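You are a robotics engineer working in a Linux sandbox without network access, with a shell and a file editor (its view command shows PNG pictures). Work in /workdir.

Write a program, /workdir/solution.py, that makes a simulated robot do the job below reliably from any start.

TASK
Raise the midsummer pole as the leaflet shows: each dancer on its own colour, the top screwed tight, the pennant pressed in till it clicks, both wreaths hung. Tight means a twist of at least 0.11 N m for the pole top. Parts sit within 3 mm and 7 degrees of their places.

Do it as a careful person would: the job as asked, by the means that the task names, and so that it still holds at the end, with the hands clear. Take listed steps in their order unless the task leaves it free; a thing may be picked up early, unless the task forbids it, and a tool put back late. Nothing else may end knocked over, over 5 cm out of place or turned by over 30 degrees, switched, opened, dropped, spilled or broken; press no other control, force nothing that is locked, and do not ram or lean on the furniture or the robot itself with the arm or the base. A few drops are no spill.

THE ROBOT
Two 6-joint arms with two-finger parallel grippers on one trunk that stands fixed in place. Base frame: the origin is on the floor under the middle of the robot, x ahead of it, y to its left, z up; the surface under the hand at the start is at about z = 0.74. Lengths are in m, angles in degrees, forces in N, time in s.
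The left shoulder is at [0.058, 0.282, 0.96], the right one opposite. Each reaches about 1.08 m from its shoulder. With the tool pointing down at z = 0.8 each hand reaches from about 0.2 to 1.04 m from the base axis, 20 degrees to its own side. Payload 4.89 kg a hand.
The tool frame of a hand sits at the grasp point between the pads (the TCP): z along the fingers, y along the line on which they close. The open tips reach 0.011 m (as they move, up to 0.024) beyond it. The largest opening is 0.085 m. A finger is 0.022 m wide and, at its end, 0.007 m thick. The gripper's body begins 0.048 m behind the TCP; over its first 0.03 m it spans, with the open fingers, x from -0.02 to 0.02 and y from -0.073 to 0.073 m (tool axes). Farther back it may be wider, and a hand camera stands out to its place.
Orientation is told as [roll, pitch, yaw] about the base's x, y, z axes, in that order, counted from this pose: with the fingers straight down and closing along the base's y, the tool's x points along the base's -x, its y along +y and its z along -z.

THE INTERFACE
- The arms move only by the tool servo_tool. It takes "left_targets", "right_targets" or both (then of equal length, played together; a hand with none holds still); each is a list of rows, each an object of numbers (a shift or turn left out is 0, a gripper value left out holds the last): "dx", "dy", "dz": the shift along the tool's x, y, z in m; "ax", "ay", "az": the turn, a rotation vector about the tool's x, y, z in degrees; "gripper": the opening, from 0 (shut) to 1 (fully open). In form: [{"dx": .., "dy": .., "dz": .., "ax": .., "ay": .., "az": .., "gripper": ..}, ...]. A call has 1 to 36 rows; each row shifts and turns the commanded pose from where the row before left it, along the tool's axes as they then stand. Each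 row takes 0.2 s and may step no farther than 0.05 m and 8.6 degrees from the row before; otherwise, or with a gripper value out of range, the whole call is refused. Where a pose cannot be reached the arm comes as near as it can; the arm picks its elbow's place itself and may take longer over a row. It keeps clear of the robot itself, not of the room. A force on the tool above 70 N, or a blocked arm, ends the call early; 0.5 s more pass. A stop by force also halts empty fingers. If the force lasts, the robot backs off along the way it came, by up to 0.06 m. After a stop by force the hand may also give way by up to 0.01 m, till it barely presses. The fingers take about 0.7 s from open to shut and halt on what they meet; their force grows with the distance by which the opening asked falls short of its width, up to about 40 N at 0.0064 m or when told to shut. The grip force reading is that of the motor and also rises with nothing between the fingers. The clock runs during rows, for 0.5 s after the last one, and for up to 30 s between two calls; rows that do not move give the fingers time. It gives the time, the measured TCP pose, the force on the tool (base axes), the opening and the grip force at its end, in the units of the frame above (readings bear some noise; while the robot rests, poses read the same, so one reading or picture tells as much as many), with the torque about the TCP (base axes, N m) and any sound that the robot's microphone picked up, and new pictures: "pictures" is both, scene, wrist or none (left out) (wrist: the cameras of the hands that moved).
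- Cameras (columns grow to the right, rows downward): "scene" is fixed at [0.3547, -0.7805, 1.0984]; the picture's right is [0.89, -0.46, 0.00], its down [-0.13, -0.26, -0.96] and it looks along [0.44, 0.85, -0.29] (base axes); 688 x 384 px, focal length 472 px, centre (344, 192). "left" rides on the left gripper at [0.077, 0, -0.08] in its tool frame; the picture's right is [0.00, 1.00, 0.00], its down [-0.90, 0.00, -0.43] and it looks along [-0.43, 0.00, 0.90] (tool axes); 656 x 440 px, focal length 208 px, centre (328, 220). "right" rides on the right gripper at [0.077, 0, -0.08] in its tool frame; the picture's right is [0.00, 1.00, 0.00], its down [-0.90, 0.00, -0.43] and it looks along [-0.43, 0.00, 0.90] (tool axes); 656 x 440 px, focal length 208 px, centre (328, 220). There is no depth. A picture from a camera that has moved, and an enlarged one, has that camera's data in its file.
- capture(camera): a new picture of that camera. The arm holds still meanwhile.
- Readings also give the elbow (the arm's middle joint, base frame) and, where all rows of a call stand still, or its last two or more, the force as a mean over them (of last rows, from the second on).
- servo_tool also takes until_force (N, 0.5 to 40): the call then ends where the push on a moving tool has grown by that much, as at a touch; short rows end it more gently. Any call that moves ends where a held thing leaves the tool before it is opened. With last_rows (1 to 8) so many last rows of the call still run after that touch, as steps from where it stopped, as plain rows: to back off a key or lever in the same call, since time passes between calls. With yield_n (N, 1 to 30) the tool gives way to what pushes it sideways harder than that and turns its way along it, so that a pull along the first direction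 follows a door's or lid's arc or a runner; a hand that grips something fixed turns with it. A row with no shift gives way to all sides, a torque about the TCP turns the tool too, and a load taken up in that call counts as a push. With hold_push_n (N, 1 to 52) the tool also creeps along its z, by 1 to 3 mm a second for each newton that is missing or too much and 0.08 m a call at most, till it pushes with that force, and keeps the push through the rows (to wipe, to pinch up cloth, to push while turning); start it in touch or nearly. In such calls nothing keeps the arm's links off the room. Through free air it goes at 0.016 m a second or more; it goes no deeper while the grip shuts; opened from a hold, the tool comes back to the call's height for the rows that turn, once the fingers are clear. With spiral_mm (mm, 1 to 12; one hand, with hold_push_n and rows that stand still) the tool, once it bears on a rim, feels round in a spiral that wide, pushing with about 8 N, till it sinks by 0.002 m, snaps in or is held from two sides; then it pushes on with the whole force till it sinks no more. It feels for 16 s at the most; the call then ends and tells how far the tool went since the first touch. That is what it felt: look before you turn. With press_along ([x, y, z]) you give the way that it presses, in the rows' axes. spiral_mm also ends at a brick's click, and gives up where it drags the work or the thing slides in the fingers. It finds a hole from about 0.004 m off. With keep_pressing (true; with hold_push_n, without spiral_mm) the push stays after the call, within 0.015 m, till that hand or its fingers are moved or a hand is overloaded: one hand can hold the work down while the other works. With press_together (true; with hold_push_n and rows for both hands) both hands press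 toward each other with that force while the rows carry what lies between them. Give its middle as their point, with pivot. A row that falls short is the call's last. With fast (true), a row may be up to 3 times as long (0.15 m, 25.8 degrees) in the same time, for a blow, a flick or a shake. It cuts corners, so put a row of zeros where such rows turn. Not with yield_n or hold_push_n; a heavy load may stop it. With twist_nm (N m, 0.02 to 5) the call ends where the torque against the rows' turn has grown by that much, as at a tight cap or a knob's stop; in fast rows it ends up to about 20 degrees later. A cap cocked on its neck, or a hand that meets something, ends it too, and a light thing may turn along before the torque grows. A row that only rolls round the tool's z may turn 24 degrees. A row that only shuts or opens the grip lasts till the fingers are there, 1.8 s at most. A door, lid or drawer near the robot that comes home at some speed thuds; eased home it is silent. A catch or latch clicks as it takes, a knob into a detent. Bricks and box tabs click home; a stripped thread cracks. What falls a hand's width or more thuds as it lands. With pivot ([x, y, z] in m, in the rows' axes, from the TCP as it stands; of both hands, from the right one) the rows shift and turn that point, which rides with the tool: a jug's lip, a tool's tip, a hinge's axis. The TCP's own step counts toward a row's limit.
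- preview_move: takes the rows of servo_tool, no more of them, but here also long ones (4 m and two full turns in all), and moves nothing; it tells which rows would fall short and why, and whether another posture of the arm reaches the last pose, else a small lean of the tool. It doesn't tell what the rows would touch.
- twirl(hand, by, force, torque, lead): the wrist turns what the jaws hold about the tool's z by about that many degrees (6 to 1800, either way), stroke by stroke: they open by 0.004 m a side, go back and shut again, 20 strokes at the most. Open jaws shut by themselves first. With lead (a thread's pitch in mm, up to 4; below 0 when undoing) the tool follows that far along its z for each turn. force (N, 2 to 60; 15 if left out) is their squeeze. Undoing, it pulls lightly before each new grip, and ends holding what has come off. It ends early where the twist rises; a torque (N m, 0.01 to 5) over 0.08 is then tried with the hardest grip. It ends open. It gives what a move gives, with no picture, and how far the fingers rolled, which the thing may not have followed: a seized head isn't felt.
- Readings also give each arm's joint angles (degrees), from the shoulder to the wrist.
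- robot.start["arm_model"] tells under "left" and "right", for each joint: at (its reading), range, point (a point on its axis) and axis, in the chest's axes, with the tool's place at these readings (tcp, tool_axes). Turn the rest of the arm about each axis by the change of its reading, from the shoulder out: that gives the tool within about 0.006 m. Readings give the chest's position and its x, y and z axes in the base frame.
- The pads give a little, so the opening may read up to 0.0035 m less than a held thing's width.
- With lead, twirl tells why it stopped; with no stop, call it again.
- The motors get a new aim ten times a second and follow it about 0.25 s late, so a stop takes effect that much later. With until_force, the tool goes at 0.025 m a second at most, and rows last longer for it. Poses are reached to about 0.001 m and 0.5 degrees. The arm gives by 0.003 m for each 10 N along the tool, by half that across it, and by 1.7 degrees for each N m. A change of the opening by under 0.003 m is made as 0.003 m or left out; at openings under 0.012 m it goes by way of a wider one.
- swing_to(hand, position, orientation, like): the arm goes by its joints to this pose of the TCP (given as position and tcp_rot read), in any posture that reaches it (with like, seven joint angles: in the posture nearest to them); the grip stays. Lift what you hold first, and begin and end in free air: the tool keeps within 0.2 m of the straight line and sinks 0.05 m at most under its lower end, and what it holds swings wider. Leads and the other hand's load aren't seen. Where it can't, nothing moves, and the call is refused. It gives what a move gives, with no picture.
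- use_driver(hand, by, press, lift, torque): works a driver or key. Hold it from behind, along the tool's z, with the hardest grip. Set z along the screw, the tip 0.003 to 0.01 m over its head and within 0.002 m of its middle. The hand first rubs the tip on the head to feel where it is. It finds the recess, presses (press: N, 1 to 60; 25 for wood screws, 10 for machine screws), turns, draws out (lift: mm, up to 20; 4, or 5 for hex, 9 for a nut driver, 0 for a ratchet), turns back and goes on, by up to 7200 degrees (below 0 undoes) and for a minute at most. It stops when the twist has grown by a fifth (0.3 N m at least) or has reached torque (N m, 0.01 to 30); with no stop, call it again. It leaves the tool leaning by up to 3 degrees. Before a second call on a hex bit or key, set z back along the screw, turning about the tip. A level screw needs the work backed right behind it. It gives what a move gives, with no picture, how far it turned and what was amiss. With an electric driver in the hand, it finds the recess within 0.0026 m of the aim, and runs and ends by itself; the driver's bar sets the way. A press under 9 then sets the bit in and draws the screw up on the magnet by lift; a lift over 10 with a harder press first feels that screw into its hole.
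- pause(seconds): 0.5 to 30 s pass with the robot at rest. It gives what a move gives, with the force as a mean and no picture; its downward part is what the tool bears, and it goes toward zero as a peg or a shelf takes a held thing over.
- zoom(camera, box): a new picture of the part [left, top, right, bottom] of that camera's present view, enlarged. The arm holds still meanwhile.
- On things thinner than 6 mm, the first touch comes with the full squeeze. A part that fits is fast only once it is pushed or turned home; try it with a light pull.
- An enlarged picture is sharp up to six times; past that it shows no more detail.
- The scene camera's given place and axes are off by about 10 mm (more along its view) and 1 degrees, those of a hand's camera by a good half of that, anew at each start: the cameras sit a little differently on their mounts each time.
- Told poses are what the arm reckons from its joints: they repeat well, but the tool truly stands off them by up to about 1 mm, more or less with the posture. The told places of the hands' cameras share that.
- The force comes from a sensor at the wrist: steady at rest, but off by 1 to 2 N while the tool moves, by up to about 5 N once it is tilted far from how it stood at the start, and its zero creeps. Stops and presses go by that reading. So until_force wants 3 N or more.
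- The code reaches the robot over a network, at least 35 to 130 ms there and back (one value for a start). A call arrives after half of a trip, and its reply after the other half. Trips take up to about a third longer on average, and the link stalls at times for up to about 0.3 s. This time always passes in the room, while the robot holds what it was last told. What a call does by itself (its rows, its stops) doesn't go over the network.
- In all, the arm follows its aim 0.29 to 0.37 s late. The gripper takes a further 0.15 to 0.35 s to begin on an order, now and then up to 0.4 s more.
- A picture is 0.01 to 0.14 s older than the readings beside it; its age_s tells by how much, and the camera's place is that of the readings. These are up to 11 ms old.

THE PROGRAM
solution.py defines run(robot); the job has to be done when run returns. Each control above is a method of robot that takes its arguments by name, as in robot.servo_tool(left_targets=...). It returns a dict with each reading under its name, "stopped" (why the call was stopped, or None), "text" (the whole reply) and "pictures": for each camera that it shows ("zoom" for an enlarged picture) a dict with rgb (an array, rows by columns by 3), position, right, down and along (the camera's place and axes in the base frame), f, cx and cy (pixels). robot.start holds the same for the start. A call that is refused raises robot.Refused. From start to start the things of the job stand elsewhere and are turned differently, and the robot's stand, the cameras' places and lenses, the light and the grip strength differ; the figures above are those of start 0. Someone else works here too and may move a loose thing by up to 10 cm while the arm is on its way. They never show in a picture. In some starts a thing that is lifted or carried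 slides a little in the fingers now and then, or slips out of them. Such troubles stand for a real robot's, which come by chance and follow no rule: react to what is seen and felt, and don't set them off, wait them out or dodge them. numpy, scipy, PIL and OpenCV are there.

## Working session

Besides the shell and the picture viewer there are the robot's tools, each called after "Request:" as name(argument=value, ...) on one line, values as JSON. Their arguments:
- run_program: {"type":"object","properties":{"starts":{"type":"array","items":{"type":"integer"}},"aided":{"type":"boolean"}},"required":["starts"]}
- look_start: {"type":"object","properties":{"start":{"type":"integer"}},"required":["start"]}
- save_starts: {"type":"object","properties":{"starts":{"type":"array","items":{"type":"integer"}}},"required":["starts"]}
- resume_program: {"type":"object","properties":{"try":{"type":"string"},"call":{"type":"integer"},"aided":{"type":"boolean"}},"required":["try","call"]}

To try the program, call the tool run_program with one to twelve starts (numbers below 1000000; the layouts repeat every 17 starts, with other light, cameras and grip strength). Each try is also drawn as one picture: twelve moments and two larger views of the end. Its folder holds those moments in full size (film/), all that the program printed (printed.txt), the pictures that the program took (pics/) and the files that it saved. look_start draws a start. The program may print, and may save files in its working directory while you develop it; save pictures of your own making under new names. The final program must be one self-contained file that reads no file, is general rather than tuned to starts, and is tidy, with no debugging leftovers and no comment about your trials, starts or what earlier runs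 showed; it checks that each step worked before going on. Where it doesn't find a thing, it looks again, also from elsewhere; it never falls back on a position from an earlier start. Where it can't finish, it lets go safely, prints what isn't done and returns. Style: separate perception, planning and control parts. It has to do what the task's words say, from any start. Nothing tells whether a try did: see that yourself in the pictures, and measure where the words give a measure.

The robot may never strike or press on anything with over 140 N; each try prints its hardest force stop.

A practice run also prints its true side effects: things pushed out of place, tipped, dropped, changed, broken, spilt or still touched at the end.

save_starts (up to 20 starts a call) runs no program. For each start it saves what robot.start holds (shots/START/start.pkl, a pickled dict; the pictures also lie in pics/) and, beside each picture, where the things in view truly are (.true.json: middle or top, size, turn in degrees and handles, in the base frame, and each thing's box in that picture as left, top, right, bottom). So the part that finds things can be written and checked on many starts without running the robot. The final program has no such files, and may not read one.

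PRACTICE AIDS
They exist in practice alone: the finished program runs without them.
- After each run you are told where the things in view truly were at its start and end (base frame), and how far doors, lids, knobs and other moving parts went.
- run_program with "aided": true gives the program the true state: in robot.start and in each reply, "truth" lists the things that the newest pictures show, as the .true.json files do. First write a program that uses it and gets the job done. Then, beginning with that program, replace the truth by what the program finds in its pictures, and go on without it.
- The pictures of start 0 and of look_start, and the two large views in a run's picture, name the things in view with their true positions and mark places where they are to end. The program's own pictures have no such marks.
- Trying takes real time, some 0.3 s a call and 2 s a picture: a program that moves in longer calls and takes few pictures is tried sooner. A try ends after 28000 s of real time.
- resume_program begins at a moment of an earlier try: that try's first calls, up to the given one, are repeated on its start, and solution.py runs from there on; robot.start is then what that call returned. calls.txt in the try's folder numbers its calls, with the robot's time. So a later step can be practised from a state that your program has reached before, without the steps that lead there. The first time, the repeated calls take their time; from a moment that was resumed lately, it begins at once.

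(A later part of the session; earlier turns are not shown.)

```bash
cd /workdir; ls; wc -l src/*.py; cat build.sh; cat src/dev_tail.py
```

```text
build.sh
dev.py
dev_tail.py
dropstat.py
ds.py
ed.py
kin.py
lv.py
mock.py
mont.py
off.py
pd.py
pd2.py
pf.py
pics
pl.py
runs
shots
solution.py
src
src_015
src_017
src_018
src_019
src_021
src_022
src_025
start0
stress_tail.py
t1.py
t10.py
t11.py
t12.py
t13.py
t14.py
t15.py
t16.py
t17.py
t18.py
t19.py
t2.py
t20.py
t21.py
t21b.py
t21c.py
t22.py
t23.py
t24.py
t25.py
t26.py
t27.py
t28.py
t29.py
t3.py
t30.py
t31.py
t32.py
t33.py
t34.py
t35.py
t36.py
t37.py
t38.py
t39.py
t4.py
t40.py
t41.py
t42.py
t43.py
t44.py
t45.py
t5.py
t6.py
t7.py
t8.py
t9.py
tmp
tp.py
tq.py
truth.py
vf.py
x1.py
x2.py
xb.sh
xlib.py
xsee.py
    61 src/a2_arm.py
   112 src/a_geometry.py
    98 src/b_mesh.py
   210 src/c2_table.py
   121 src/c_parts.py
   268 src/d2_sight.py
   391 src/d_vision.py
   577 src/e_plan.py
   153 src/f_control.py
   681 src/g_job.py
  2672 total
#!/bin/bash
# build.sh [dev|stress]: concatenates the sources into solution.py
cd /workdir
cat src/a_geometry.py src/a2_arm.py src/b_mesh.py src/c_parts.py src/c2_table.py src/d_vision.py src/d2_sight.py src/e_plan.py src/f_control.py src/g_job.py > solution.py
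[ -n "$1" ] && cat dev_tail.py >> solution.py
[ "$1" = stress ] && cat stress_tail.py >> solution.py
python -c "import solution" && (python -m pyflakes solution.py 2>/dev/null | head; true)cat: src/dev_tail.py: No such file or directory
```

```bash
cd /workdir; cat src/g_job.py
```

```text
# =============================================================================
# THE JOB
# =============================================================================
TABLE_BOX = (138, 15, 518, 270)     # the part of a hand's picture that shows the table from an outlook
OUTLOOKS = [("right", 0.70, -0.33, 0), ("right", 0.70, -0.07, 0), ("left", 0.70, 0.19, 0), ("left", 0.70, 0.47, 0)]
FURTHER_OUTLOOKS = [("right", 0.80, -0.45, 50), ("right", 0.78, 0.08, -50), ("left", 0.78, 0.0, 50),
                    ("left", 0.82, 0.30, 0), ("left", 0.80, 0.62, -50)]
PLAIN = 0.65                        # the share of a part's outline that a close look finds, if it lies as believed
SAG = 0.013                         # room under a carried part, in case it slides in the fingers
LEAD, TWIST = 0.00125, 0.18         # the thread's lead, and the twist to which the top is tightened (N m)
# Offsets, in steps of its play, for a part that will not go in: along the line of sight, and across it.
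RETRIES = [(0, 0), (-1, 0), (1, 0), (0, 0), (0, 1), (0, -1), (-2, 0), (2, 0), (-1, 1), (1, -1), (1, 1), (-1, -1)]
LAST_TOUCHES = {**{name: f"turning the {name} outward" for name in DANCERS},
                "top": "tightening the top", "pennant": "pressing the pennant home"}
MOST_STEPS, MOST_MISHAPS = 120, 15


class Job:
    """Sees, plans and acts, step by step, and checks each step."""

    def __init__(self, robot):
        readings = dict(robot.start)
        self.robot = robot
        self.hands = {side: Hand(robot, side, readings) for side in SIDES}
        self.eyes = {side: Eye(robot, self.hands[side]) for side in SIDES}
        self.scene = Scene()
        self.site = None            # where the foot is to stand
        self.attempt = None         # the grip that is being tried
        self.origin = None          # the grip by which the held part was taken, and the pose from which
        self.surveyed = False
        self.inspected = {}         # the pose at which each part was last inspected

    # ----- getting about

    def travel(self, hand, goal, scene=None):
        """Takes a hand to a pose through free air, once the other one is out of the way."""
        scene = scene or self.scene
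        other = self.hands[other_side(hand.side)]
        for mover, there in ((other, scene.stays[other.side]), (hand, goal)):
            if gap(mover.aim, there)[0] > 0.01 or mover is hand:
                load = None
                if mover.holds:
                    load = apply(mover.held, PARTS[mover.holds].model.cloud[::3])
                    load = np.vstack([load] + [load[::2] - SAG * tool[2, :3] for tool in (mover.aim, there)])
                legs = scene.room(mover.side).route(mover.aim, there, mover.opening, load)
                if legs is None:
                    raise Mishap(f"the {mover.side} arm finds no free way")
                mover.follow(legs)

    # ----- looking

    def survey(self, outlooks):
        """Pictures of the table from above: enlarged ones, and whole ones."""
        near, wide = [], []
        for side, x, y, yaw in outlooks:
            tool = outlook(self.scene, side, x, y, yaw)
            if tool is not None:
                self.travel(self.hands[side], tool)
                near.append(self.eyes[side].view(TABLE_BOX))
                wide.append(self.eyes[side].view())
        return near, wide

    def calibrate(self, side):
        """Works out a camera's mount by looking at the foot from all sides, well above all that is not yet known."""
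        hand, eye, scene = self.hands[side], self.eyes[side], self.scene
        aloft, sightings = scene.copy(), []
        aloft.table += 0.215
        for tool in calibration_poses(aloft, side):
            self.travel(hand, tool, aloft)
            view = eye.view_of("foot", scene.frames["foot"], 0.03)
            found = find(screened([view], scene, "foot"), scene, "foot", around(scene.frames["foot"][:3, 3], 0.09))
            found = found and fit_part([view], "foot", found.frame, (0.015, 0.015, 0.015, 2, 2, 2), COARSE)
            if found and found.support > 0.4:
                sightings.append((view.tool, inverse(view.camera) @ found.frame))
        height_spread = 0.0002 if self.eyes[other_side(side)].calibrated else 0.003
        solved = calibrate(side, sightings, scene.frames["foot"], height_spread)
        if solved is None:
            raise Mishap("the pictures of the foot do not agree")
        eye.mount, hand.errors, scene.frames["foot"] = solved
        eye.calibrated, hand.aim = True, corrected(side, hand.aim, hand.errors)
        scene.table = scene.frames["foot"][2, 3]

    def take_stock(self):
        """Looks over the table, and finds each thing that is not where it was believed to be."""
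        scene = self.scene
        near, wide = self.survey(OUTLOOKS)
        if not all(eye.calibrated for eye in self.eyes.values()):
            scene.frames.clear()
            if self.seek(["leaflet", "foot"], near, wide).count("foot"):
                self.seek(["foot"], *self.survey(FURTHER_OUTLOOKS))
            for side in SIDES:
                if "foot" in scene.frames and not self.eyes[side].calibrated:
                    self.calibrate(side)
                    for view in (view for view in near + wide if view.side == side):
                        view.camera = corrected(side, view.tool, self.hands[side].errors) @ self.eyes[side].mount
            scene.frames.clear()
        else:
            self.forget_moved(near)
        if set(self.seek(SEARCH_ORDER, near, wide)) - set(FIXTURES):
            self.surveyed = True
            more_near, more_wide = self.survey(FURTHER_OUTLOOKS)
            for name in self.seek(SEARCH_ORDER, near + more_near, wide + more_wide):
                if name == "foot" or name in ORDER and not self.inspect(name, scene.frames["foot"][:3, 3], 0.11):
                    raise Mishap(f"the {name} is nowhere to be seen")
        self.surveyed = True

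    def inspect(self, name, place, distance):
        """Looks from near by, and from several sides, for a part within that distance of a place.

        Notes just how it lies, and tells whether it was found."""
        scene, views = self.scene, []
        side, tools = close_viewpoints(scene, place)
        for tool in tools:
            self.travel(self.hands[side], tool)
            views.append(self.eyes[side].view_round([place], distance))
        scene.forget(name)
        self.note_seated([name], views)
        if views and name not in scene.frames:
            found = find_anyhow(screened(views, scene), scene, name, around(place, distance))
            if merit_of(found) > SURE:
                scene.frames[name] = self.inspected[name] = found.frame
        return name in scene.frames

    def make_sure(self, name):
        """Inspects a part whose pose is in doubt."""
        scene, model = self.scene, PARTS[name].model
        place, scene.vague = apply(scene.frames[name], model.centre), scene.vague - {name}
        if not self.inspect(name, place, model.radius + 0.035):
            scene.mirages.append((name, place))
            raise Mishap(f"the {name} is not where it seemed to be")

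    def forget_moved(self, views):
        """Gives up the places of loose parts that are gone from them, and of fitted ones that are seen elsewhere."""
        scene = self.scene
        if "foot" in scene.frames:
            found = find(screened(views, scene, "foot", *scene.fitted), scene, "foot",
                         around(scene.frames["foot"][:3, 3], 0.2))
            if found:
                scene.move_foot(found.frame)
        for name in ORDER:
            if name in scene.frames and looks_gone(views, scene, name):
                if name not in scene.fitted or merit_of(find_anywhere(views, scene, name, True)) > 1.2:
                    scene.forget(name)

    def seek(self, names, near, wide):
        """Finds those of the things whose places are not known; gives the names of those still missing."""
        scene = self.scene
        for name in names:
            if name not in scene.frames:
                found = find_anywhere(wide if name == "leaflet" else near, scene, name, fallen=self.surveyed)
                if found:
                    scene.frames[name] = found.frame
                    if name in ORDER and (self.surveyed or merit_of(found) < SURE):
                        scene.vague = scene.vague | {name}
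            if name == "foot" and name in scene.frames:
                self.note_seated([other for other in ORDER if other in names], near)
        left, right = WREATHS
        if left in scene.frames and right in scene.frames and not {left, right} & set(scene.fitted):
            scene.frames[right], scene.frames[left] = sorted((scene.frames[left], scene.frames[right]),
                                                             key=lambda frame: frame[1, 3])
        return [name for name in names if name not in scene.frames]

    def note_seated(self, names, views):
        scene = self.scene
        for name in names:
            found = views and name not in scene.frames and scene.has_seat(name) and find_seated(views, scene, name)
            if found:
                scene.note_in_seat(name, found.frame)

    def look_at(self, hand, name, spread, frame=None):
        """A close look at a thing that is not in the hand. Gives its Fit, or None if it isn't there."""
        frame = self.scene.frames[name] if frame is None else frame
        view = self.eyes[hand.side].view_of(name, frame)
        spread = KEYED if name == "pole" and frame[2, 2] > 0.9 else spread
        found = fit_nearby(screened([view], self.scene, name), name, frame, spread)
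        found.facing = facing_of(view, found.frame) if name in DANCERS else None
        return found if merit_of(found) > SEEN else None

    def look_again(self, hand, name):
        """Notes just where a loose part lies; tells False if that has to be gone into further."""
        scene, found = self.scene, self.look_at(hand, name, ON_LEVEL)
        if found is None:
            scene.forget(name)
            raise Mishap(f"the {name} is not where it was")
        scene.frames[name] = PARTS[name].squared(found.frame)
        if found.support < PLAIN and not scene.in_rack(name) and not scene.near_seat(name, found.frame):
            if name not in self.inspected or gap(self.inspected[name], found.frame)[0] > 0.006:
                scene.vague = scene.vague | {name}
        return name not in scene.vague

    def look_at_foot(self, hand):
        """Notes how the foot has shifted, if it is in sight."""
        frame = self.scene.frames["foot"]
        views = screened([self.eyes[hand.side].view_of("foot", frame)], self.scene, "foot")
        found = fit_part(views, "foot", frame, ON_LEVEL, COARSE)
        if merit_of(found) > 1.2:
            self.scene.move_foot(found.frame)
        elif hand.aim[2, 2] < -0.7 and resemblance(views, PARTS["foot"].model, frame) < 0.75:
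            raise Mishap("the foot is not where it was")

    def look_at_parent(self, hand, name):
        """Notes how the part stands on which this one belongs."""
        parent = PARTS[name].parent
        if parent == "foot":
            return self.look_at_foot(hand)
        found = self.look_at_cross(hand) if name in WREATHS else self.look_at(hand, parent, IN_SEAT)
        if found:
            self.scene.frames[parent] = found.frame
        return found

    def look_at_cross(self, hand):
        """A close look at the crossbar on the pole. Gives its Fit, or None if it isn't plainly there."""
        frame = self.scene.frames["crossbar"]
        views = screened([self.eyes[hand.side].view_of("crossbar", frame)], self.scene, "crossbar", "pole")
        found = fit_cross(views, frame)
        return found if found.proof > 0.5 and merit_of(found) > SEEN else None

    def look_at_face(self, hand, name, rolls):
        """Looks down on a fitted dancer at one roll of the wrist after another; gives its heading, or None."""
        for roll in sorted(set(rolls), key=lambda roll: abs(roll - hand.roll)):
            hand.roll_by(roll - hand.roll, 20)
            found = self.look_at(hand, name, IN_SEAT)
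            if found is None:
                raise Mishap(f"the {name} is not in its place")
            self.scene.frames[name] = PARTS[name].squared(pose(found.frame[:3, 3]))
            if found.facing is not None:
                return found.facing
        return None

    def crossbar_shift(self, hand, way):
        """How much farther along that way the crossbar is seen than before; inf if it isn't seen."""
        found = self.look_at_cross(hand)
        return (found.frame - self.scene.frames["crossbar"])[:3, 3] @ way if found else np.inf

    def look_in_hand(self, hand, grip):
        """Notes how the held part sits in the fingers."""
        frame = hand.tool @ hand.held
        view = self.eyes[hand.side].view_of(hand.holds, frame)
        found = pose_in_hand(view, hand.holds, frame, grip.point)
        if found.support > 0.4:
            hand.held = inverse(view.tool) @ found.frame

    # ----- taking and putting

    def grasp(self, hand, name, carry):
        """Shuts the fingers on a thing. Tells False, having touched nothing, if it needs a new plan."""
        scene, grip = self.scene, carry.grip
        planned, back, wide = scene.frames[name], stand_off(name, grip), grip.width + carry.spare
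        self.attempt = attempt_of(name, hand.side, grip)
        self.travel(hand, backed(planned @ grip.tool, back))
        hand.open(wide)
        if name == "foot" or name in scene.fitted:
            self.look_at_foot(hand)
        if name in scene.fitted:
            found = self.look_at(hand, name, IN_SEAT)
            scene.frames[name] = found.frame if found else scene.frames[name]
        elif name != "foot" and not self.look_again(hand, name):
            return False
        if gap(scene.frames[name], planned)[0] > 0.006 or gap(scene.frames[name], planned)[1] > 8:
            return False
        tool = scene.frames[name] @ grip.tool
        hand.move(backed(tool, back))
        self.reach_in(hand, tool, back, wide)
        if name == "pennant" and planned[2, 2] < 0.5:
            hand.feel(-0.006 * Z, 3, 0.001)     # so thin a mast is only caught with the tips right on the ground
        hand.shut()
        if abs(hand.opening - grip.width) > 0.004:
            raise Mishap(f"the fingers missed the {name}")
        return True

    def reach_in(self, hand, tool, back, wide):
        """Feels the open fingers forward to the pose."""
        hand.way_out = wide, back
        if hand.feel(back * tool[:3, 2], 5):
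            short = gap(hand.tool, tool)[0]
            if short > 0.003:
                hand.way_out = wide, back - short
                raise Mishap("the fingers met something on their way")
            hand.move(backed(hand.aim, 0.001), 0.25)

    def lift(self, hand, name, grip):
        frame = self.scene.frames[name]
< truncated lines 285-385 >
... inverse(start) @ shifted(hand.aim, 0.0005 * Z)
            hand.follow([[between(start, carry.goal, share) @ tool for share in np.linspace(0, 1, 9)]], 0.3)
            scene.move_foot(carry.goal)
            hand.let_go()
            self.look_at_foot(hand)

    def seating(self, hand, planned):
        """The tool's pose, near the planned one, at which the held part sits in its place; and the way in."""
        (seats, way), any_spin = self.scene.seats(hand.holds), sideways(hand.holds, planned)
        return PARTS[hand.holds].nearest(planned @ hand.held, seats[0], any_spin) @ inverse(hand.held), way

    def insert(self, hand, grip, planned):
        """Brings the held part before its place, lines it up by sight, and feels it in."""
        name, taken = hand.holds, hand.held
        entry, stiff = PARTS[name].entry, PARTS[name].stiff + 0.0035 * sideways(name, planned)
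        tool, way = self.seating(hand, planned)
        self.travel(hand, shifted(tool, -hover_for(name) * way))
        self.look_in_hand(hand, grip)
        self.look_at_foot(hand)
        tool, way = self.seating(hand, planned)
        if gap(tool, planned)[0] > 0.025 or gap(tool, planned)[1] > 15:
            if putting_cost(self.scene.room(hand.side, PARTS[name].parent), name, tool, way,
                            grip._replace(tool=np.eye(4)), hover_for(name)) == np.inf:
                raise Mishap(f"the {name} cannot be put in as it is held")
        if name == "crossbar":
            aside = -np.sign(tool[0, 1]) * 0.028 * tool[:3, 1]
            hand.move(shifted(tool, aside - (entry + 0.014) * way))
            self.look_at_parent(hand, name)
        for count, offset in enumerate(RETRIES):
            hand.move(shifted(self.seating(hand, planned)[0], -(entry + 0.014) * way))
            if count % 4 == 3:
                hand.held = taken
            self.look_in_hand(hand, grip)
            if name != "crossbar" and not self.look_at_parent(hand, name) and name in WREATHS:
                raise Mishap("the crossbar is not where it was")
            tool, way = self.seating(hand, planned)
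            sight = (tool @ hand.held)[:3, 3] + EYE * Z * (name in WREATHS) - (tool @ CAMERA)[:3, 3]
            tool = shifted(tool, axes_from(way, sight)[:, [1, 0]] @ offset * PARTS[name].play - stiff * way)
            spiral = name != "pennant" and (name != "top" or count % 4 == 3)
            if (self.slip_on(hand, tool, way, entry) if name in WREATHS
                    else self.feel_in(hand, tool, way, entry - stiff, spiral)):
                return
        hand.move(shifted(tool, -hover_for(name) * way), 0.25)
        raise Mishap(f"the {name} does not go in")

    def fit_in(self, name, carry):
        """Takes a part to its place, and checks that it sits there."""
        hand, part, grip, scene = self.hands[carry.side], PARTS[name], carry.grip, self.scene
        if not self.grasp(hand, name, carry):
            return
        self.lift(hand, name, grip)
        self.insert(hand, grip, carry.goal @ grip.tool)
        frame = hand.tool @ hand.held
        hand.let_go()
        if part.parent in ("foot", "crossbar"):
            self.look_at_parent(hand, name)
        seat = part.nearest(frame, scene.seats(name)[0][0], name == "pennant")
        seat = shifted(seat, (part.stiff - 0.003 * (name in WREATHS)) * Z)
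        found = self.look_at(hand, name, ANYHOW if name in WREATHS else IN_SEAT, seat)
        if found is None:
            raise Mishap(f"the {name} is not in its place")
        scene.frames[name] = part.squared(found.frame)
        if gap(found.frame, seat)[0] < 0.006 and not sideways(name, hand.aim):
            scene.note_in_seat(name, found.frame)

    # ----- the last touches

    def turn_dancer(self, name):
        """Turns a fitted dancer on its peg till it looks outward."""
        scene = self.scene
        handy = min(SIDES, key=lambda side: gap(self.hands[side].aim, scene.frames[name])[0])
        turning = best_turning(scene, name, handy)
        if not (turning and self.face_outward(name, *turning)):
            print(f"The {name} may not look outward.")
        scene.finished.add(name)

    def face_outward(self, name, side, low, high):
        """Looks and turns by turns, with the wrist's roll between low and high; tells whether it succeeded."""
        scene, hand, grip = self.scene, self.hands[side], TURN_GRIP
        back, wide = stand_off(name, grip), grip.width + 0.008
        over = backed(scene.frames[name] @ grip.tool, back)
        outward = heading(scene.frames[name][:3, 3] - scene.frames["foot"][:3, 3])
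        front = heading(rolled(side, over, 0)[:3, 0]) - outward
        rolls = [np.clip(wrap(front + aside), low, high) for aside in (0, 120, -120)]
        self.travel(hand, rolled(side, over, min(rolls, key=lambda roll: abs(roll - hand.roll))))
        for _ in range(4):
            facing = self.look_at_face(hand, name, rolls)
            if facing is None or abs(wrap(facing - outward)) < 3.5:
                return facing is not None
            angle = np.clip(wrap(facing - outward), low - high, high - low)
            first = np.clip(rolls[0] - angle, max(low, low - angle), min(high, high - angle))
            hand.open(wide)
            hand.roll_by(first - hand.roll, 20)
            tool = rolled(side, scene.frames[name] @ grip.tool, first)
            hand.move(backed(tool, back))
            self.reach_in(hand, tool, back, wide)
            hand.shut()
            hand.roll_by(angle, 12)
            hand.let_go()
        return False

    def press_home(self, hand):
        """Pushes down, harder step by step, till there is a click or the push is firm; tells whether it clicked."""
        start, unloaded = hand.aim, hand.read("wrist_force")[2]
        for depth in np.arange(0.002, 0.021, 0.002):
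            hand.play([shifted(start, -depth * Z)] * 2)
            if hand.heard("snap", "click"):
                return True
            if hand.read("wrist_force")[2] - unloaded > 34:
                break
        return False

    def press_pennant(self):
        """Presses the pennant home with the shut fingers."""
        scene = self.scene
        knob = apply(scene.frames["pennant"], (0, 0, PENNANT_HEIGHT))
        side, tool = best_press(scene, knob + (tip_reach(0) + 0.02) * Z)
        hand = self.hands[side]
        self.travel(hand, shifted(tool, 0.03 * Z))
        found = self.look_at(hand, "top", IN_SEAT)
        if found is None:
            raise Mishap("the top is not on the pole")
        hand.shut()
        seat = pose(apply(found.frame, (0, 0, TOP_HEIGHT - SOCKET)), scene.frames["pennant"][:3, :3])
        home = pose(seat[:3, 3] + (PENNANT_HEIGHT + tip_reach(0)) * Z, tool[:3, :3])
        hand.trim(shifted(home, 0.012 * Z))
        hand.way_out = 0.0, 0.045
        if not hand.feel(-0.016 * Z, 4, 0.002):
            scene.forget("pennant")
            raise Mishap("the pennant is not in the top")
        pressed = self.press_home(hand) or hand.tool[2, 3] - home[2, 3] < 0.002
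        hand.let_go()
        if not pressed or self.look_at(hand, "pennant", IN_SEAT, seat) is None:
            raise Mishap("the pennant does not go home")
        scene.frames["pennant"] = seat
        scene.finished.add("pennant")

    def nip_up(self, hand, axis, idle):
        """Turns the top on in small steps; tells whether it has then been twisted tight."""
        twists = []
        while len(twists) < 8 and hand.roll < 165:
            hand.roll_by(5, 2.5)
            twists.append(hand.read("moment") @ axis - idle)
            if len(twists) > 1 and min(twists[-2:]) > TWIST:
                return True
        return len(twists) > 5 and np.mean(twists[-4:]) > 0.75 * TWIST

    def screw_down(self, hand, place, axis, wide):
        """Turns the top, stroke by stroke, till it is tight. If that comes too soon, it is eased back once."""
        angle, eased_back = 0.0, False
        for _ in range(9):
            idle, first = hand.read("moment") @ axis, hand.roll
            hand.shut()
            if abs(hand.opening - SCREW_GRIP.width) > 0.004:
                raise Mishap("the fingers missed the top")
            seated = hand.roll_by(150 - hand.roll, 10, hold_push_n=3, twist_nm=0.06)
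            tight = seated and self.nip_up(hand, axis, idle)
            if tight and angle < 300 and not eased_back:
                hand.roll_by(-160 - hand.roll, 10)
                tight, eased_back = False, True
            angle += hand.roll - first
            hand.open(wide)
            if tight:
                return
            hand.roll_by(-160 - hand.roll, 22)
            hand.trim(pose(place - min(THREAD_START, LEAD * angle / 360) * axis, axes_from(-axis, hand.aim[:3, 1])))
        raise Mishap("the top does not get tight")

    def tighten(self):
        """Screws the top down with one hand while the other holds the pole."""
        scene = self.scene
        hold = best_screwing(scene)
        if hold is None:
            raise Mishap("the hands cannot reach the pole and its top")
        holder, hand = self.hands[hold.side], self.hands[other_side(hold.side)]
        if not self.grasp(holder, "pole", hold):
            return
        scene.stays[holder.side] = holder.aim
        back, wide = stand_off("top", SCREW_GRIP), SCREW_GRIP.width + 0.008
        self.travel(hand, rolled(hand.side, backed(scene.frames["top"] @ SCREW_GRIP.tool, back), -160))
        hand.open(wide)
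        found = self.look_at(hand, "top", IN_SEAT)
        if found is None:
            raise Mishap("the top is not on the pole")
        place, axis = apply(found.frame, SCREW_GRIP.tool[:3, 3]), scene.frames["pole"][:3, 2]
        tool = pose(place, axes_from(-axis, hand.aim[:3, 1]))
        hand.trim(backed(tool, back))
        self.reach_in(hand, tool, back, wide)
        self.screw_down(hand, place, axis, wide)
        hand.let_go()
        holder.let_go()
        scene.stays[hand.side] = hand.aim
        self.travel(holder, parked(holder.side))
        scene.stays = {side: parked(side) for side in SIDES}
        self.look_at_foot(hand)
        if not self.look_at_parent(hand, "left wreath"):
            raise Mishap("the crossbar is not where it was")
        found = self.look_at(hand, "top", IN_SEAT, shifted(scene.frames["top"], -THREAD_START * axis))
        if found is None:
            raise Mishap("the top is not on the pole")
        scene.frames["top"] = PARTS["top"].squared(found.frame)
        scene.finished.add("top")

    # ----- the order of things

    def bring_foot(self):
        """Does one thing toward having the foot where both hands reach it; tells False if nothing is left to do."""
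        scene = self.scene
        if self.site is not None:
            distance, angle = gap(scene.frames["foot"], self.site)
            if distance < 0.015 and angle < 10:
                return False
        site, blockers = plan_site(scene)
        if blockers and self.free_up(blockers[0], site[:3, 3]):
            return True
        carry = site is not None and not blockers and best_slide(scene, site)
        self.site = site if carry else scene.frames["foot"]
        if carry:
            self.slide_foot(carry)
        return True

    def advance(self):
        """Does the next step of the leaflet, or what must be done to make it possible."""
        scene = self.scene
        if scene.vague:
            return self.make_sure(min(scene.vague))
        if self.bring_foot():
            return
        for name in LAST_TOUCHES:
            if name in scene.fitted and name not in scene.finished:
                return (self.turn_dancer(name) if name in DANCERS
                        else self.tighten() if name == "top" else self.press_pennant())
        waiting = [name for name in ORDER if name not in scene.fitted]
        dancers = [name for name in waiting if name in DANCERS]
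        early = dancers or ([name for name in waiting if name != "pennant"] if waiting[0] == "pole" else waiting[:1])
        carries = {name: carry_home(scene, name, limit=7) for name in early}
        for name in early:
            aside = not carries[name] and carry_aside(scene, name)
            if aside:
                return self.set_aside(name, aside)
        options = [(carries.get(name) or carry_home(scene, name, limit=16), name) for name in dancers or waiting[:1]]
        carry, name = min(options, key=lambda option: option[0].cost if option[0] else np.inf)
        if carry:
            self.fit_in(name, carry)
        elif not self.free_up(name):
            raise Mishap(f"no hand can bring the {name} to its place")

    def left_to_do(self):
        return (["fitting the " + name for name in ORDER if name not in self.scene.fitted]
                + [work for name, work in LAST_TOUCHES.items() if name not in self.scene.finished])

    def empty_hands(self):
        """Puts back what is held, and takes the fingers off everything."""
        scene = self.scene
        for hand in sorted(self.hands.values(), key=lambda hand: hand.aim[2, 2]):
            if hand.holds and self.origin:
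                (grip, frame), self.origin = self.origin, None
                self.set_down(hand, grip, frame)
            if hand.holds:
                self.travel(hand, free_release(scene, hand.side, hand.holds, hand.aim, hand.held))
                hand.feel(-0.04 * Z, 3)
            if hand.way_out:
                hand.let_go()
        for side, hand in self.hands.items():
            if gap(scene.stays[side], parked(side))[0] > 0.01:
                scene.stays[other_side(side)] = self.hands[other_side(side)].aim
                self.travel(hand, parked(side))
                break
        scene.stays = {side: parked(side) for side in SIDES}

    def carry_out(self):
        """Works through the leaflet. After a mishap, and at the end, it looks everything over anew."""
        mishaps, in_doubt, just_looked = 0, True, False
        for _ in range(MOST_STEPS):
            try:
                if mishaps >= MOST_MISHAPS or just_looked and not self.left_to_do():
                    self.empty_hands()
                    self.travel(self.hands["left"], parked("left"))
                    break
                just_looked = in_doubt or not self.left_to_do()
                if just_looked:
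                    self.empty_hands()
                    self.take_stock()
                    in_doubt = False
                else:
                    self.advance()
            except (Mishap, self.robot.Refused) as mishap:
                print("Mishap:", mishap)
                self.scene.failures.append(self.attempt)
                mishaps, in_doubt, just_looked, self.attempt = mishaps + 1 + 2 * just_looked, True, False, None
                if mishaps > MOST_MISHAPS + 8:
                    break
        print("Not done: " + ", ".join(self.left_to_do()) if self.left_to_do() else "The pole stands.")


def run(robot):
    Job(robot).carry_out()
```

```bash
cd /workdir; sed -n 280,390p src/g_job.py
```

```text
                raise Mishap("the fingers met something on their way")
            hand.move(backed(hand.aim, 0.001), 0.25)

    def lift(self, hand, name, grip):
        frame = self.scene.frames[name]
        hand.holds, hand.held, self.origin = name, inverse(hand.tool) @ frame, (grip, frame)
        hand.way_out = grip.width + 0.008, stand_off(name, grip)
        self.scene.forget(name)
        if hand.feel(lift_for(name) * Z, 12):
            hand.rest()
            raise Mishap(f"the {name} is stuck")

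    def feel_in(self, hand, tool, way, entry, spiral=True):
        """Feels the held part along the way till it bears, with the tool at that pose; tells whether it got there."""
        def short():
            return (tool[:3, 3] - hand.tool[:3, 3]) @ way

        hand.trim(shifted(tool, -(entry + 0.003) * way))
        bears = hand.feel((entry + 0.008) * way, 4, 0.002)
        for angle in (4, -8, 12, -16, 8) if hand.holds in ("pole", "crossbar") else ():
            if short() > 0.003:
                hand.waggle(way, (hand.tool @ hand.held)[:3, 3], angle)
        if short() > 0.003 and spiral:
            hand.spiral(way)
        if bears and short() <= 0.003:
            return True
        hand.move(shifted(hand.aim, -(entry + 0.014 - short()) * way), 0.25)
        return False

    def slip_on(self, hand, tool, way, entry):
        """Slips an eyelet over its pin, in two stages; tells whether it went on.

        The pole gives way to less force than can be felt, so it is watched."""
        hand.trim(shifted(tool, -(entry + 0.003) * way))
        short = entry + 0.003
        for left in (entry - 0.008, 0.0):
            stopped = hand.feel((short - left) * way, 4, 0.002)
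            hand.rest()
            shift = np.inf if stopped else self.crossbar_shift(hand, way)
            if shift > 0.002:
                hand.move(shifted(tool, -(entry + 0.014) * way), 0.15)
                return False
            short = (tool - hand.tool)[:3, 3] @ way + shift
        hand.move(shifted(hand.aim, short * way - 0.003 * Z), 0.25)
        return True

    def set_down(self, hand, grip, goal):
        """Puts the held part on the table, or into the rack."""
        name, planned = hand.holds, goal @ grip.tool
        part, racked = PARTS[name], name in ("pole", "pennant") and goal[2, 2] > 0.9
        self.travel(hand, shifted(planned, (0.025 + 0.019 * racked) * Z))
        self.look_in_hand(hand, grip)
        goal = part.nearest(planned @ hand.held, goal)
        if racked:
            if not self.feel_in(hand, goal @ inverse(hand.held), -Z, 0.019):
                raise Mishap(f"the {name} does not go back")
        else:
            hand.move(shifted(goal @ inverse(hand.held), 0.008 * Z))
            hand.feel(-0.014 * Z, 3, 0.002)
        hand.let_go()
        found = self.look_at(hand, name, ON_LEVEL, goal)
        if found is None:
            raise Mishap(f"the {name} did not stay where it was put")
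        self.scene.frames[name] = part.squared(found.frame)

    def set_aside(self, name, carry):
        """Moves a part to a handier place on the table."""
        hand = self.hands[carry.side]
        if self.grasp(hand, name, carry):
            self.lift(hand, name, carry.grip)
            self.set_down(hand, carry.grip, carry.goal)

    def drag(self, name, drag):
        """Drags a part into the open, with the shut finger tips pressed on it."""
        scene = self.scene
        hand, planned = self.hands[drag.side], scene.frames[name]
        scene.failures += [("drag", name), (name, drag.shift.tobytes())]
        self.travel(hand, backed(drag.tool, 0.05))
        hand.open(0.04)
        if self.look_again(hand, name) and gap(scene.frames[name], planned)[0] < 0.008:
            tool = shifted(drag.tool, apply(scene.frames[name], PARTS[name].touch) - apply(planned, PARTS[name].touch))
            hand.shut()
            hand.way_out = 0.0, 0.05
            hand.move(shifted(tool, 0.012 * Z))
            hand.feel((scene.table + tip_reach(0) - 0.012 - tool[2, 3]) * Z, 3, 0.002)
            hand.wipe(drag.shift)
            hand.let_go()
            scene.forget(name)
            self.take_stock()

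    def free_up(self, name, site=None):
        """Carries or drags an awkward part to a better place, or off the foot's site; tells False if it can't."""
        carry = carry_aside(self.scene, name, site, twice=site is None)
        drag = None if carry else best_drag(self.scene, name, site)
        if carry:
            self.set_aside(name, carry)
        elif drag:
            self.drag(name, drag)
        return bool(carry or drag)

    def slide_foot(self, carry):
        """Drags the foot to its site."""
        hand, scene = self.hands[carry.side], self.scene
        if self.grasp(hand, "pole" if "pole" in scene.fitted else "foot", carry):
            start = scene.frames["foot"]
            tool = inverse(start) @ shifted(hand.aim, 0.0005 * Z)
            hand.follow([[between(start, carry.goal, share) @ tool for share in np.linspace(0, 1, 9)]], 0.3)
            scene.move_foot(carry.goal)
            hand.let_go()
            self.look_at_foot(hand)
```

```bash
cd /workdir; sed -n 1,300p src/e_plan.py
```

```text
# =============================================================================
# PLANNING: what the arms reach, where they pass freely, how each part is carried
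# =============================================================================
LINK_RADII = np.array([0.06, 0.067, 0.058, 0.05])        # with a margin
CORNERS = np.array(list(itertools.product((0, 1), repeat=3)))
OPEN = 0.085
ROOMY, TIGHT = 0.009, 0.0008                            # clearance on the way, and at the work itself

Carry = namedtuple("Carry", "cost side grip goal spare")    # spare: how much wider than the part the fingers open
Drag = namedtuple("Drag", "cost side tool shift")


def hand_boxes(width):
    """The half of the hand on the tool's +y side, as (low corner, high corner) of boxes."""
    half, tip = width / 2, tip_reach(width)
    return np.array([
        [(-0.011, half, tip - 0.037), (0.011, half + 0.007, tip)],
        [(-0.011, half, tip - 0.037), (0.011, half + 0.0135, tip - 0.005)],
        [(-0.018, half, tip - 0.050), (0.018, half + 0.024, tip - 0.030)],
        [(-0.020, half, -0.062), (0.020, half + 0.034, tip - 0.038)],
        [(-0.021, 0, -0.100), (0.021, 0.076, -0.052)],
        [(-0.040, 0, -0.150), (0.040, 0.042, -0.075)],
        [(0.030, 0, -0.128), (0.101, 0.026, -0.079)],
        [(-0.059, 0, -0.124), (0.0, 0.021, -0.082)]])


def box_points(boxes):
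    """The corners of each box of the hand, and of its mirror image."""
    points = (boxes[:, :1] + CORNERS * (boxes[:, 1:] - boxes[:, :1])).reshape(-1, 3)
    return np.vstack([points, points * (1, -1, 1)])


def parked(side):
    return pose((0.55, 0.42 * SIDES[side], 1.12), tool_axes(0, 10))


class Scene:
    """Where the things are believed to be."""

    def __init__(self):
        self.frames = {}
        self.fitted = []            # the parts that sit in their places
        self.finished = set()       # those of them that have had their last touch: turned, tightened or pressed
        self.failures = []          # the grips that have been tried in vain
        self.vague = set()          # the loose parts that want a close look from several sides
        self.mirages = []           # (name, place) where such a look has shown nothing
        self.stays = {side: parked(side) for side in SIDES}     # where each hand is while the other works
        self.table, self.edge = 0.74, 0.6
        self.rooms = {}

    def forget(self, name):
        """Gives up the place of a thing, and of all that sits on it."""
        self.frames.pop(name, None)
        self.vague = self.vague - {name}
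        self.fitted, self.finished = [other for other in self.fitted if other != name], self.finished - {name}
        for other in self.fitted:
            if PARTS[other].parent == name:
                self.forget(other)

    def in_rack(self, name):
        frame = self.frames[name]
        return name in ("pole", "pennant") and frame[2, 2] > 0.9 and not self.near_seat(name, frame)

    def has_seat(self, name):
        return PARTS[name].parent in ["foot"] + self.fitted

    def near_seat(self, name, frame):
        return self.has_seat(name) and gap(frame, self.seats(name)[0][0])[0] < 0.025 and frame[2, 2] > 0.9

    def note_in_seat(self, name, frame):
        """Notes a part that stands in its place. It counts as fitted, unless it is a pennant that points amiss."""
        self.frames[name] = PARTS[name].squared(frame)
        if name != "pennant" or abs(wrap(heading(frame[:3, 0]) - heading(self.seats(name)[0][0][:3, 0]))) < 4.5:
            self.fitted.append(name)

    def ground_of(self, name, frame):
        """The part on which this one stands at that pose, if that is about its place; else its own name."""
        return PARTS[name].parent if self.near_seat(name, frame) else name

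    def others(self, *names):
        return [(PARTS[name].model, frame) for name, frame in self.frames.items() if name not in names]

    def room(self, side, *left_out):
        """The free space for that arm; it is worked out anew only when something has changed."""
        frames = [frame for _, frame in self.others(*left_out)] + [self.stays[other_side(side)]]
        key = side, self.table, np.round(frames, 4).tobytes()
        if key not in self.rooms:
            if len(self.rooms) > 40:
                self.rooms.clear()
            self.rooms[key] = Room(self, side, left_out)
        return self.rooms[key]

    def seats(self, name):
        """The poses in which a part sits in its place, and the direction in which it goes there."""
        part = PARTS[name]
        parent = self.frames[part.parent]
        if name == "pennant":
            parent = pose(parent[:3, 3], axes_from(parent[:3, 2], self.frames["foot"][:3, 1]))
        if name in WREATHS and parent[1, 0] * SIDES[name.split()[0]] < 0:
            parent = parent @ pose(rot=turn(Z, 180))
        return [parent @ part.seat @ twin for twin in part.twins], -parent[:3, 0 if name in WREATHS else 2]

    def copy(self):
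        scene = Scene()
        vars(scene).update(vars(self), frames=dict(self.frames), fitted=list(self.fitted), stays=dict(self.stays))
        return scene

    def before(self, name):
        """The scene as it will be when it is this part's turn."""
        scene = self.copy()
        for earlier in ORDER[:ORDER.index(name)] * (name not in DANCERS):
            if earlier not in scene.fitted:
                scene.frames[earlier] = scene.seats(earlier)[0][0]
                scene.fitted.append(earlier)
        return scene

    def move_foot(self, frame):
        """Puts the foot there, with all that sits on it."""
        change, self.frames["foot"] = frame @ inverse(self.frames["foot"]), frame
        for name in self.fitted:
            self.frames[name] = change @ self.frames[name]


class Room:
    """The free space for one arm, with some things left out of account."""

    def __init__(self, scene, side, left_out):
        self.side, self.table, self.edge = side, scene.table, scene.edge
        clouds = [(apply(frame, model.cloud), model.grain) for model, frame in scene.others(*left_out)]
        tool = scene.stays[other_side(side)]
        clouds.append((apply(tool, box_points(hand_boxes(0.02))), 0.012))
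        joints = joints_for(other_side(side), tool)
        if joints is not None:
            clouds += [(np.linspace(*ends, 8), 0.05) for ends in arm_at(other_side(side), joints)[1]]
        self.tree = cKDTree(np.vstack([points for points, _ in clouds]))
        self.points = np.ascontiguousarray(self.tree.data.T, np.float32)
        self.radii = np.concatenate([np.full(len(points), radius, np.float32) for points, radius in clouds])
        self.costs = {}

    def ball_gap(self, middles, radius):
        distances, nearest = self.tree.query(middles, distance_upper_bound=np.max(radius) + 0.06)
        return (distances - radius - self.radii[nearest % len(self.radii)]).min()

    def gaps(self, joints, width, load=None):
        """How far arm, hand and load (points in the tool's frame) stay from the things, and from the table."""
        tool, links = arm_at(self.side, joints)
        boxes = hand_boxes(width)
        local = np.float32(tool[:3, :3].T) @ (self.points - np.float32(tool[:3, 3:]))
        local[1] = np.abs(local[1])
        near = np.flatnonzero((local[1] < 0.095) & (np.abs(local[0] - 0.02) < 0.1) & (np.abs(local[2] + 0.06) < 0.11))
        local, (low, high) = local[:, None, near], np.float32(boxes.transpose(1, 2, 0)[..., None])
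        outside = np.maximum(np.maximum(low - local, local - high), 0) ** 2
        things = (np.sqrt((outside[0] + outside[1] + outside[2]).min(axis=0)) - self.radii[near]).min(initial=0.02)
        balls = np.vstack([np.linspace(*links[0], 11)[3:10], *np.linspace(links[1:, 0], links[1:, 1], 5)])
        radii = np.r_[np.full(7, LINK_RADII[0]), np.tile(LINK_RADII[1:], 5)]
        things = min(things, self.ball_gap(balls, radii))
        over = np.maximum([self.edge - balls[:, 0], balls[:, 2] - self.table], 0)
        table = min((np.hypot(*over) - radii).min(), apply(tool, box_points(boxes))[:, 2].min() - self.table)
        if load is not None:
            load = apply(tool, load)
            things, table = min(things, self.ball_gap(load, 0.002)), min(table, load[:, 2].min() - self.table)
        return things, table

    def cost(self, tool, width):
        """How unwelcome a pose is for work: inf if it is out of reach or touches something."""
        if tool[2, 2] > 0.2 or tool[2, 3] < self.table:
            return np.inf
        key = (np.round(tool[:3], 4) + 0.0).tobytes(), width
        if key not in self.costs:
            joints = joints_for(self.side, tool)
            things, table = (0, 0) if joints is None else self.gaps(joints, width)
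            self.costs[key] = np.inf
            if min(things, table) > TIGHT:
                slack = np.minimum(joints - JOINT_RANGES[:, 0], JOINT_RANGES[:, 1] - joints)
                self.costs[key] = (4 * max(0, 1 - things / 0.012) ** 2 + 2 * (np.maximum(0, 1 - slack / 18) ** 2).sum()
                                   + abs(joints[5]) / 300)
        return self.costs[key]

    def cost_along(self, tool, shift, width):
        """The worst cost on a straight move from that pose."""
        worst = 0.0
        for share in (0, 1, 0.3, 0.6):
            worst = max(worst, self.cost(shifted(tool, share * shift), width)) if worst < np.inf else worst
        return worst

    def reachable(self, tool):
        """Joint angles for the pose, drawn toward the shoulder as far as need be."""
        inward = unit((shoulder(self.side) - tool[:3, 3]) * (1, 1, 0))
        options = (joints_for(self.side, shifted(tool, pull * inward)) for pull in np.arange(0, 0.3, 0.02))
        return next((joints for joints in options if joints is not None), None)

    def leg(self, start, end, width, load, margin):
        """Closely spaced joint angles that take the TCP about straight from start to end; None if that isn't free."""
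        knots = [start, end]
        for _ in range(2):
            for index in range(len(knots) - 1, 0, -1):
                middle = (knots[index - 1] + knots[index]) / 2
                places = [arm_at(self.side, joints)[0][:3, 3] for joints in knots[index - 1:index + 1]]
                better = joints_for(self.side, pose(np.mean(places, axis=0), arm_at(self.side, middle)[0][:3, :3]))
                knots.insert(index, middle if better is None or np.abs(better - middle).max() > 30 else better)
                if min(self.gaps(knots[index], width, load)) < margin:
                    return None
        moved, turning = gap(arm_at(self.side, start)[0], arm_at(self.side, end)[0])
        count = int(max(moved + 0.002 * turning, 0.002 * abs(end[5] - start[5])) / 0.045) + 1
        way = [a + (b - a) * step / count for a, b in zip(knots, knots[1:]) for step in range(1, count + 1)]
        return way if all(min(self.gaps(joints, width, load)) > margin for joints in way) else None

    def route(self, start, goal, width, load=None, floor=0.08):
        """A low, free way between two poses, as a few legs, each a list of poses; None if there is none."""
        ends = self.reachable(start), joints_for(self.side, goal)
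        if ends[0] is None or ends[1] is None:
            return None
        margins = [min(ROOMY, min(self.gaps(joints, width, load)) - MM) for joints in ends]
        margin = max(min(margins), 0.004)

        @functools.lru_cache(None)
        def way_out(end, height, step):
            tool = (start, goal)[end]
            via = self.reachable(shifted(tool, np.r_[step, max(height - tool[2, 3], 0)]))
            return None if via is None else self.leg(ends[end], via, width, load, margins[end])

        def effort(option):
            nearest = min(start[0, 3] + option[1][0], goal[0, 3] + option[2][0])
            off_table = load is not None and nearest < self.edge + 0.05
            return option[0] + norm(option[1]) + norm(option[2]) + 0.3 * off_table

        def ways_across(first, last):
            """Straight over; or first, while turning, to a corner that lies beside the last pose."""
            yield [self.leg(first, last, width, load, margin)]
            here, there = (arm_at(self.side, joints)[0] for joints in (first, last))
            corner = self.reachable(shifted(there, 0.9 * (here[1, 3] - there[1, 3]) * Y))
            final = None if corner is None else self.leg(corner, last, width, load, margin)
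            yield [final and self.leg(first, corner, width, load, margin), final]

        low, high = sorted(tool[2, 3] + max(0, floor - self.gaps(joints, width, load)[1])
                           for tool, joints in zip((start, goal), ends))
        heights = [low, (low + high) / 2] + [high + rise for rise in (0, 0.02, 0.045, 0.08, 0.12, 0.17, 0.23, 0.3)]
        steps = [(0, 0), (-0.04, 0), (-0.16, 0)] + [tuple(0.07 * level(angle)[:2]) for angle in range(0, 360, 45)]
        for height, first, last in sorted(itertools.product(heights, steps, steps), key=effort):
            out, back = way_out(0, height, first), way_out(1, height, last)
            for across in ways_across(out[-1], back[-1]) if out and back else ():
                if all(across):
                    return [[arm_at(self.side, joints)[0] for joints in leg]
                            for leg in (out, *across, back[-2::-1] + [ends[1]])]
        return None


def stand_off(name, grip):
    """How far the hand must draw back for its fingers to be well clear of the part."""
    behind = tip_reach(grip.width) - apply(inverse(grip.tool), PARTS[name].model.points)[:, 2]
    return float(np.clip(behind.max() + 0.014, 0.05, 0.085))


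def lift_for(name):
    return PARTS[name].entry + 0.016 if name in ("pole", "pennant", "crossbar") else 0.03


def hover_for(name):
    """How far before its seat a part first halts: over the heads of the dancers, if it goes on the foot."""
    part = PARTS[name]
    return 0.086 - part.seat[2, 3] if part.parent == "foot" else part.entry + 0.025


def sideways(name, tool):
    """Whether this is the pennant, held level by the side of its mast: only the mast's very end is then free."""
    return name == "pennant" and tool[2, 2] > -0.5


def attempt_of(name, side, grip):
    return name, side, grip.tool.tobytes()


def taking_cost(room, name, frame, grip, lift=0.0):
    """The cost of taking a part by that grip, and the spare opening with which to come."""
    tool = frame @ grip.tool
    cost = room.cost_along(tool, lift * Z, grip.width)
    if cost == np.inf:
        return cost, 0.0
    back = -stand_off(name, grip) * tool[:3, 2]
    return min((max(cost, room.cost_along(tool, back, min(grip.width + spare, OPEN))) + extra, spare)
               for spare, extra in ((0.016, 0), (0.008, 0.7)))


def putting_cost(room, name, goal, way, grip, hover):
    tool = goal @ grip.tool
    cost = room.cost_along(tool, -hover * way, grip.width)
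    if cost == np.inf:
        return cost
    return max(cost, room.cost_along(tool, -stand_off(name, grip) * tool[:3, 2], min(grip.width + 0.008, OPEN)))


def best_carry(scene, name, frame, goals, limit, way=None):
    """The best way to take a part from frame, in a single grip, to one of the goals.

    Given the way into them, they are its seats; else they are on the table."""
    part, seated, best = PARTS[name], way is not None, None
    grips, spare_grips = part.grips_for(frame)
    grips, hover, way = (grips, hover_for(name), way) if seated else (grips + spare_grips, 0.025, -Z)
```

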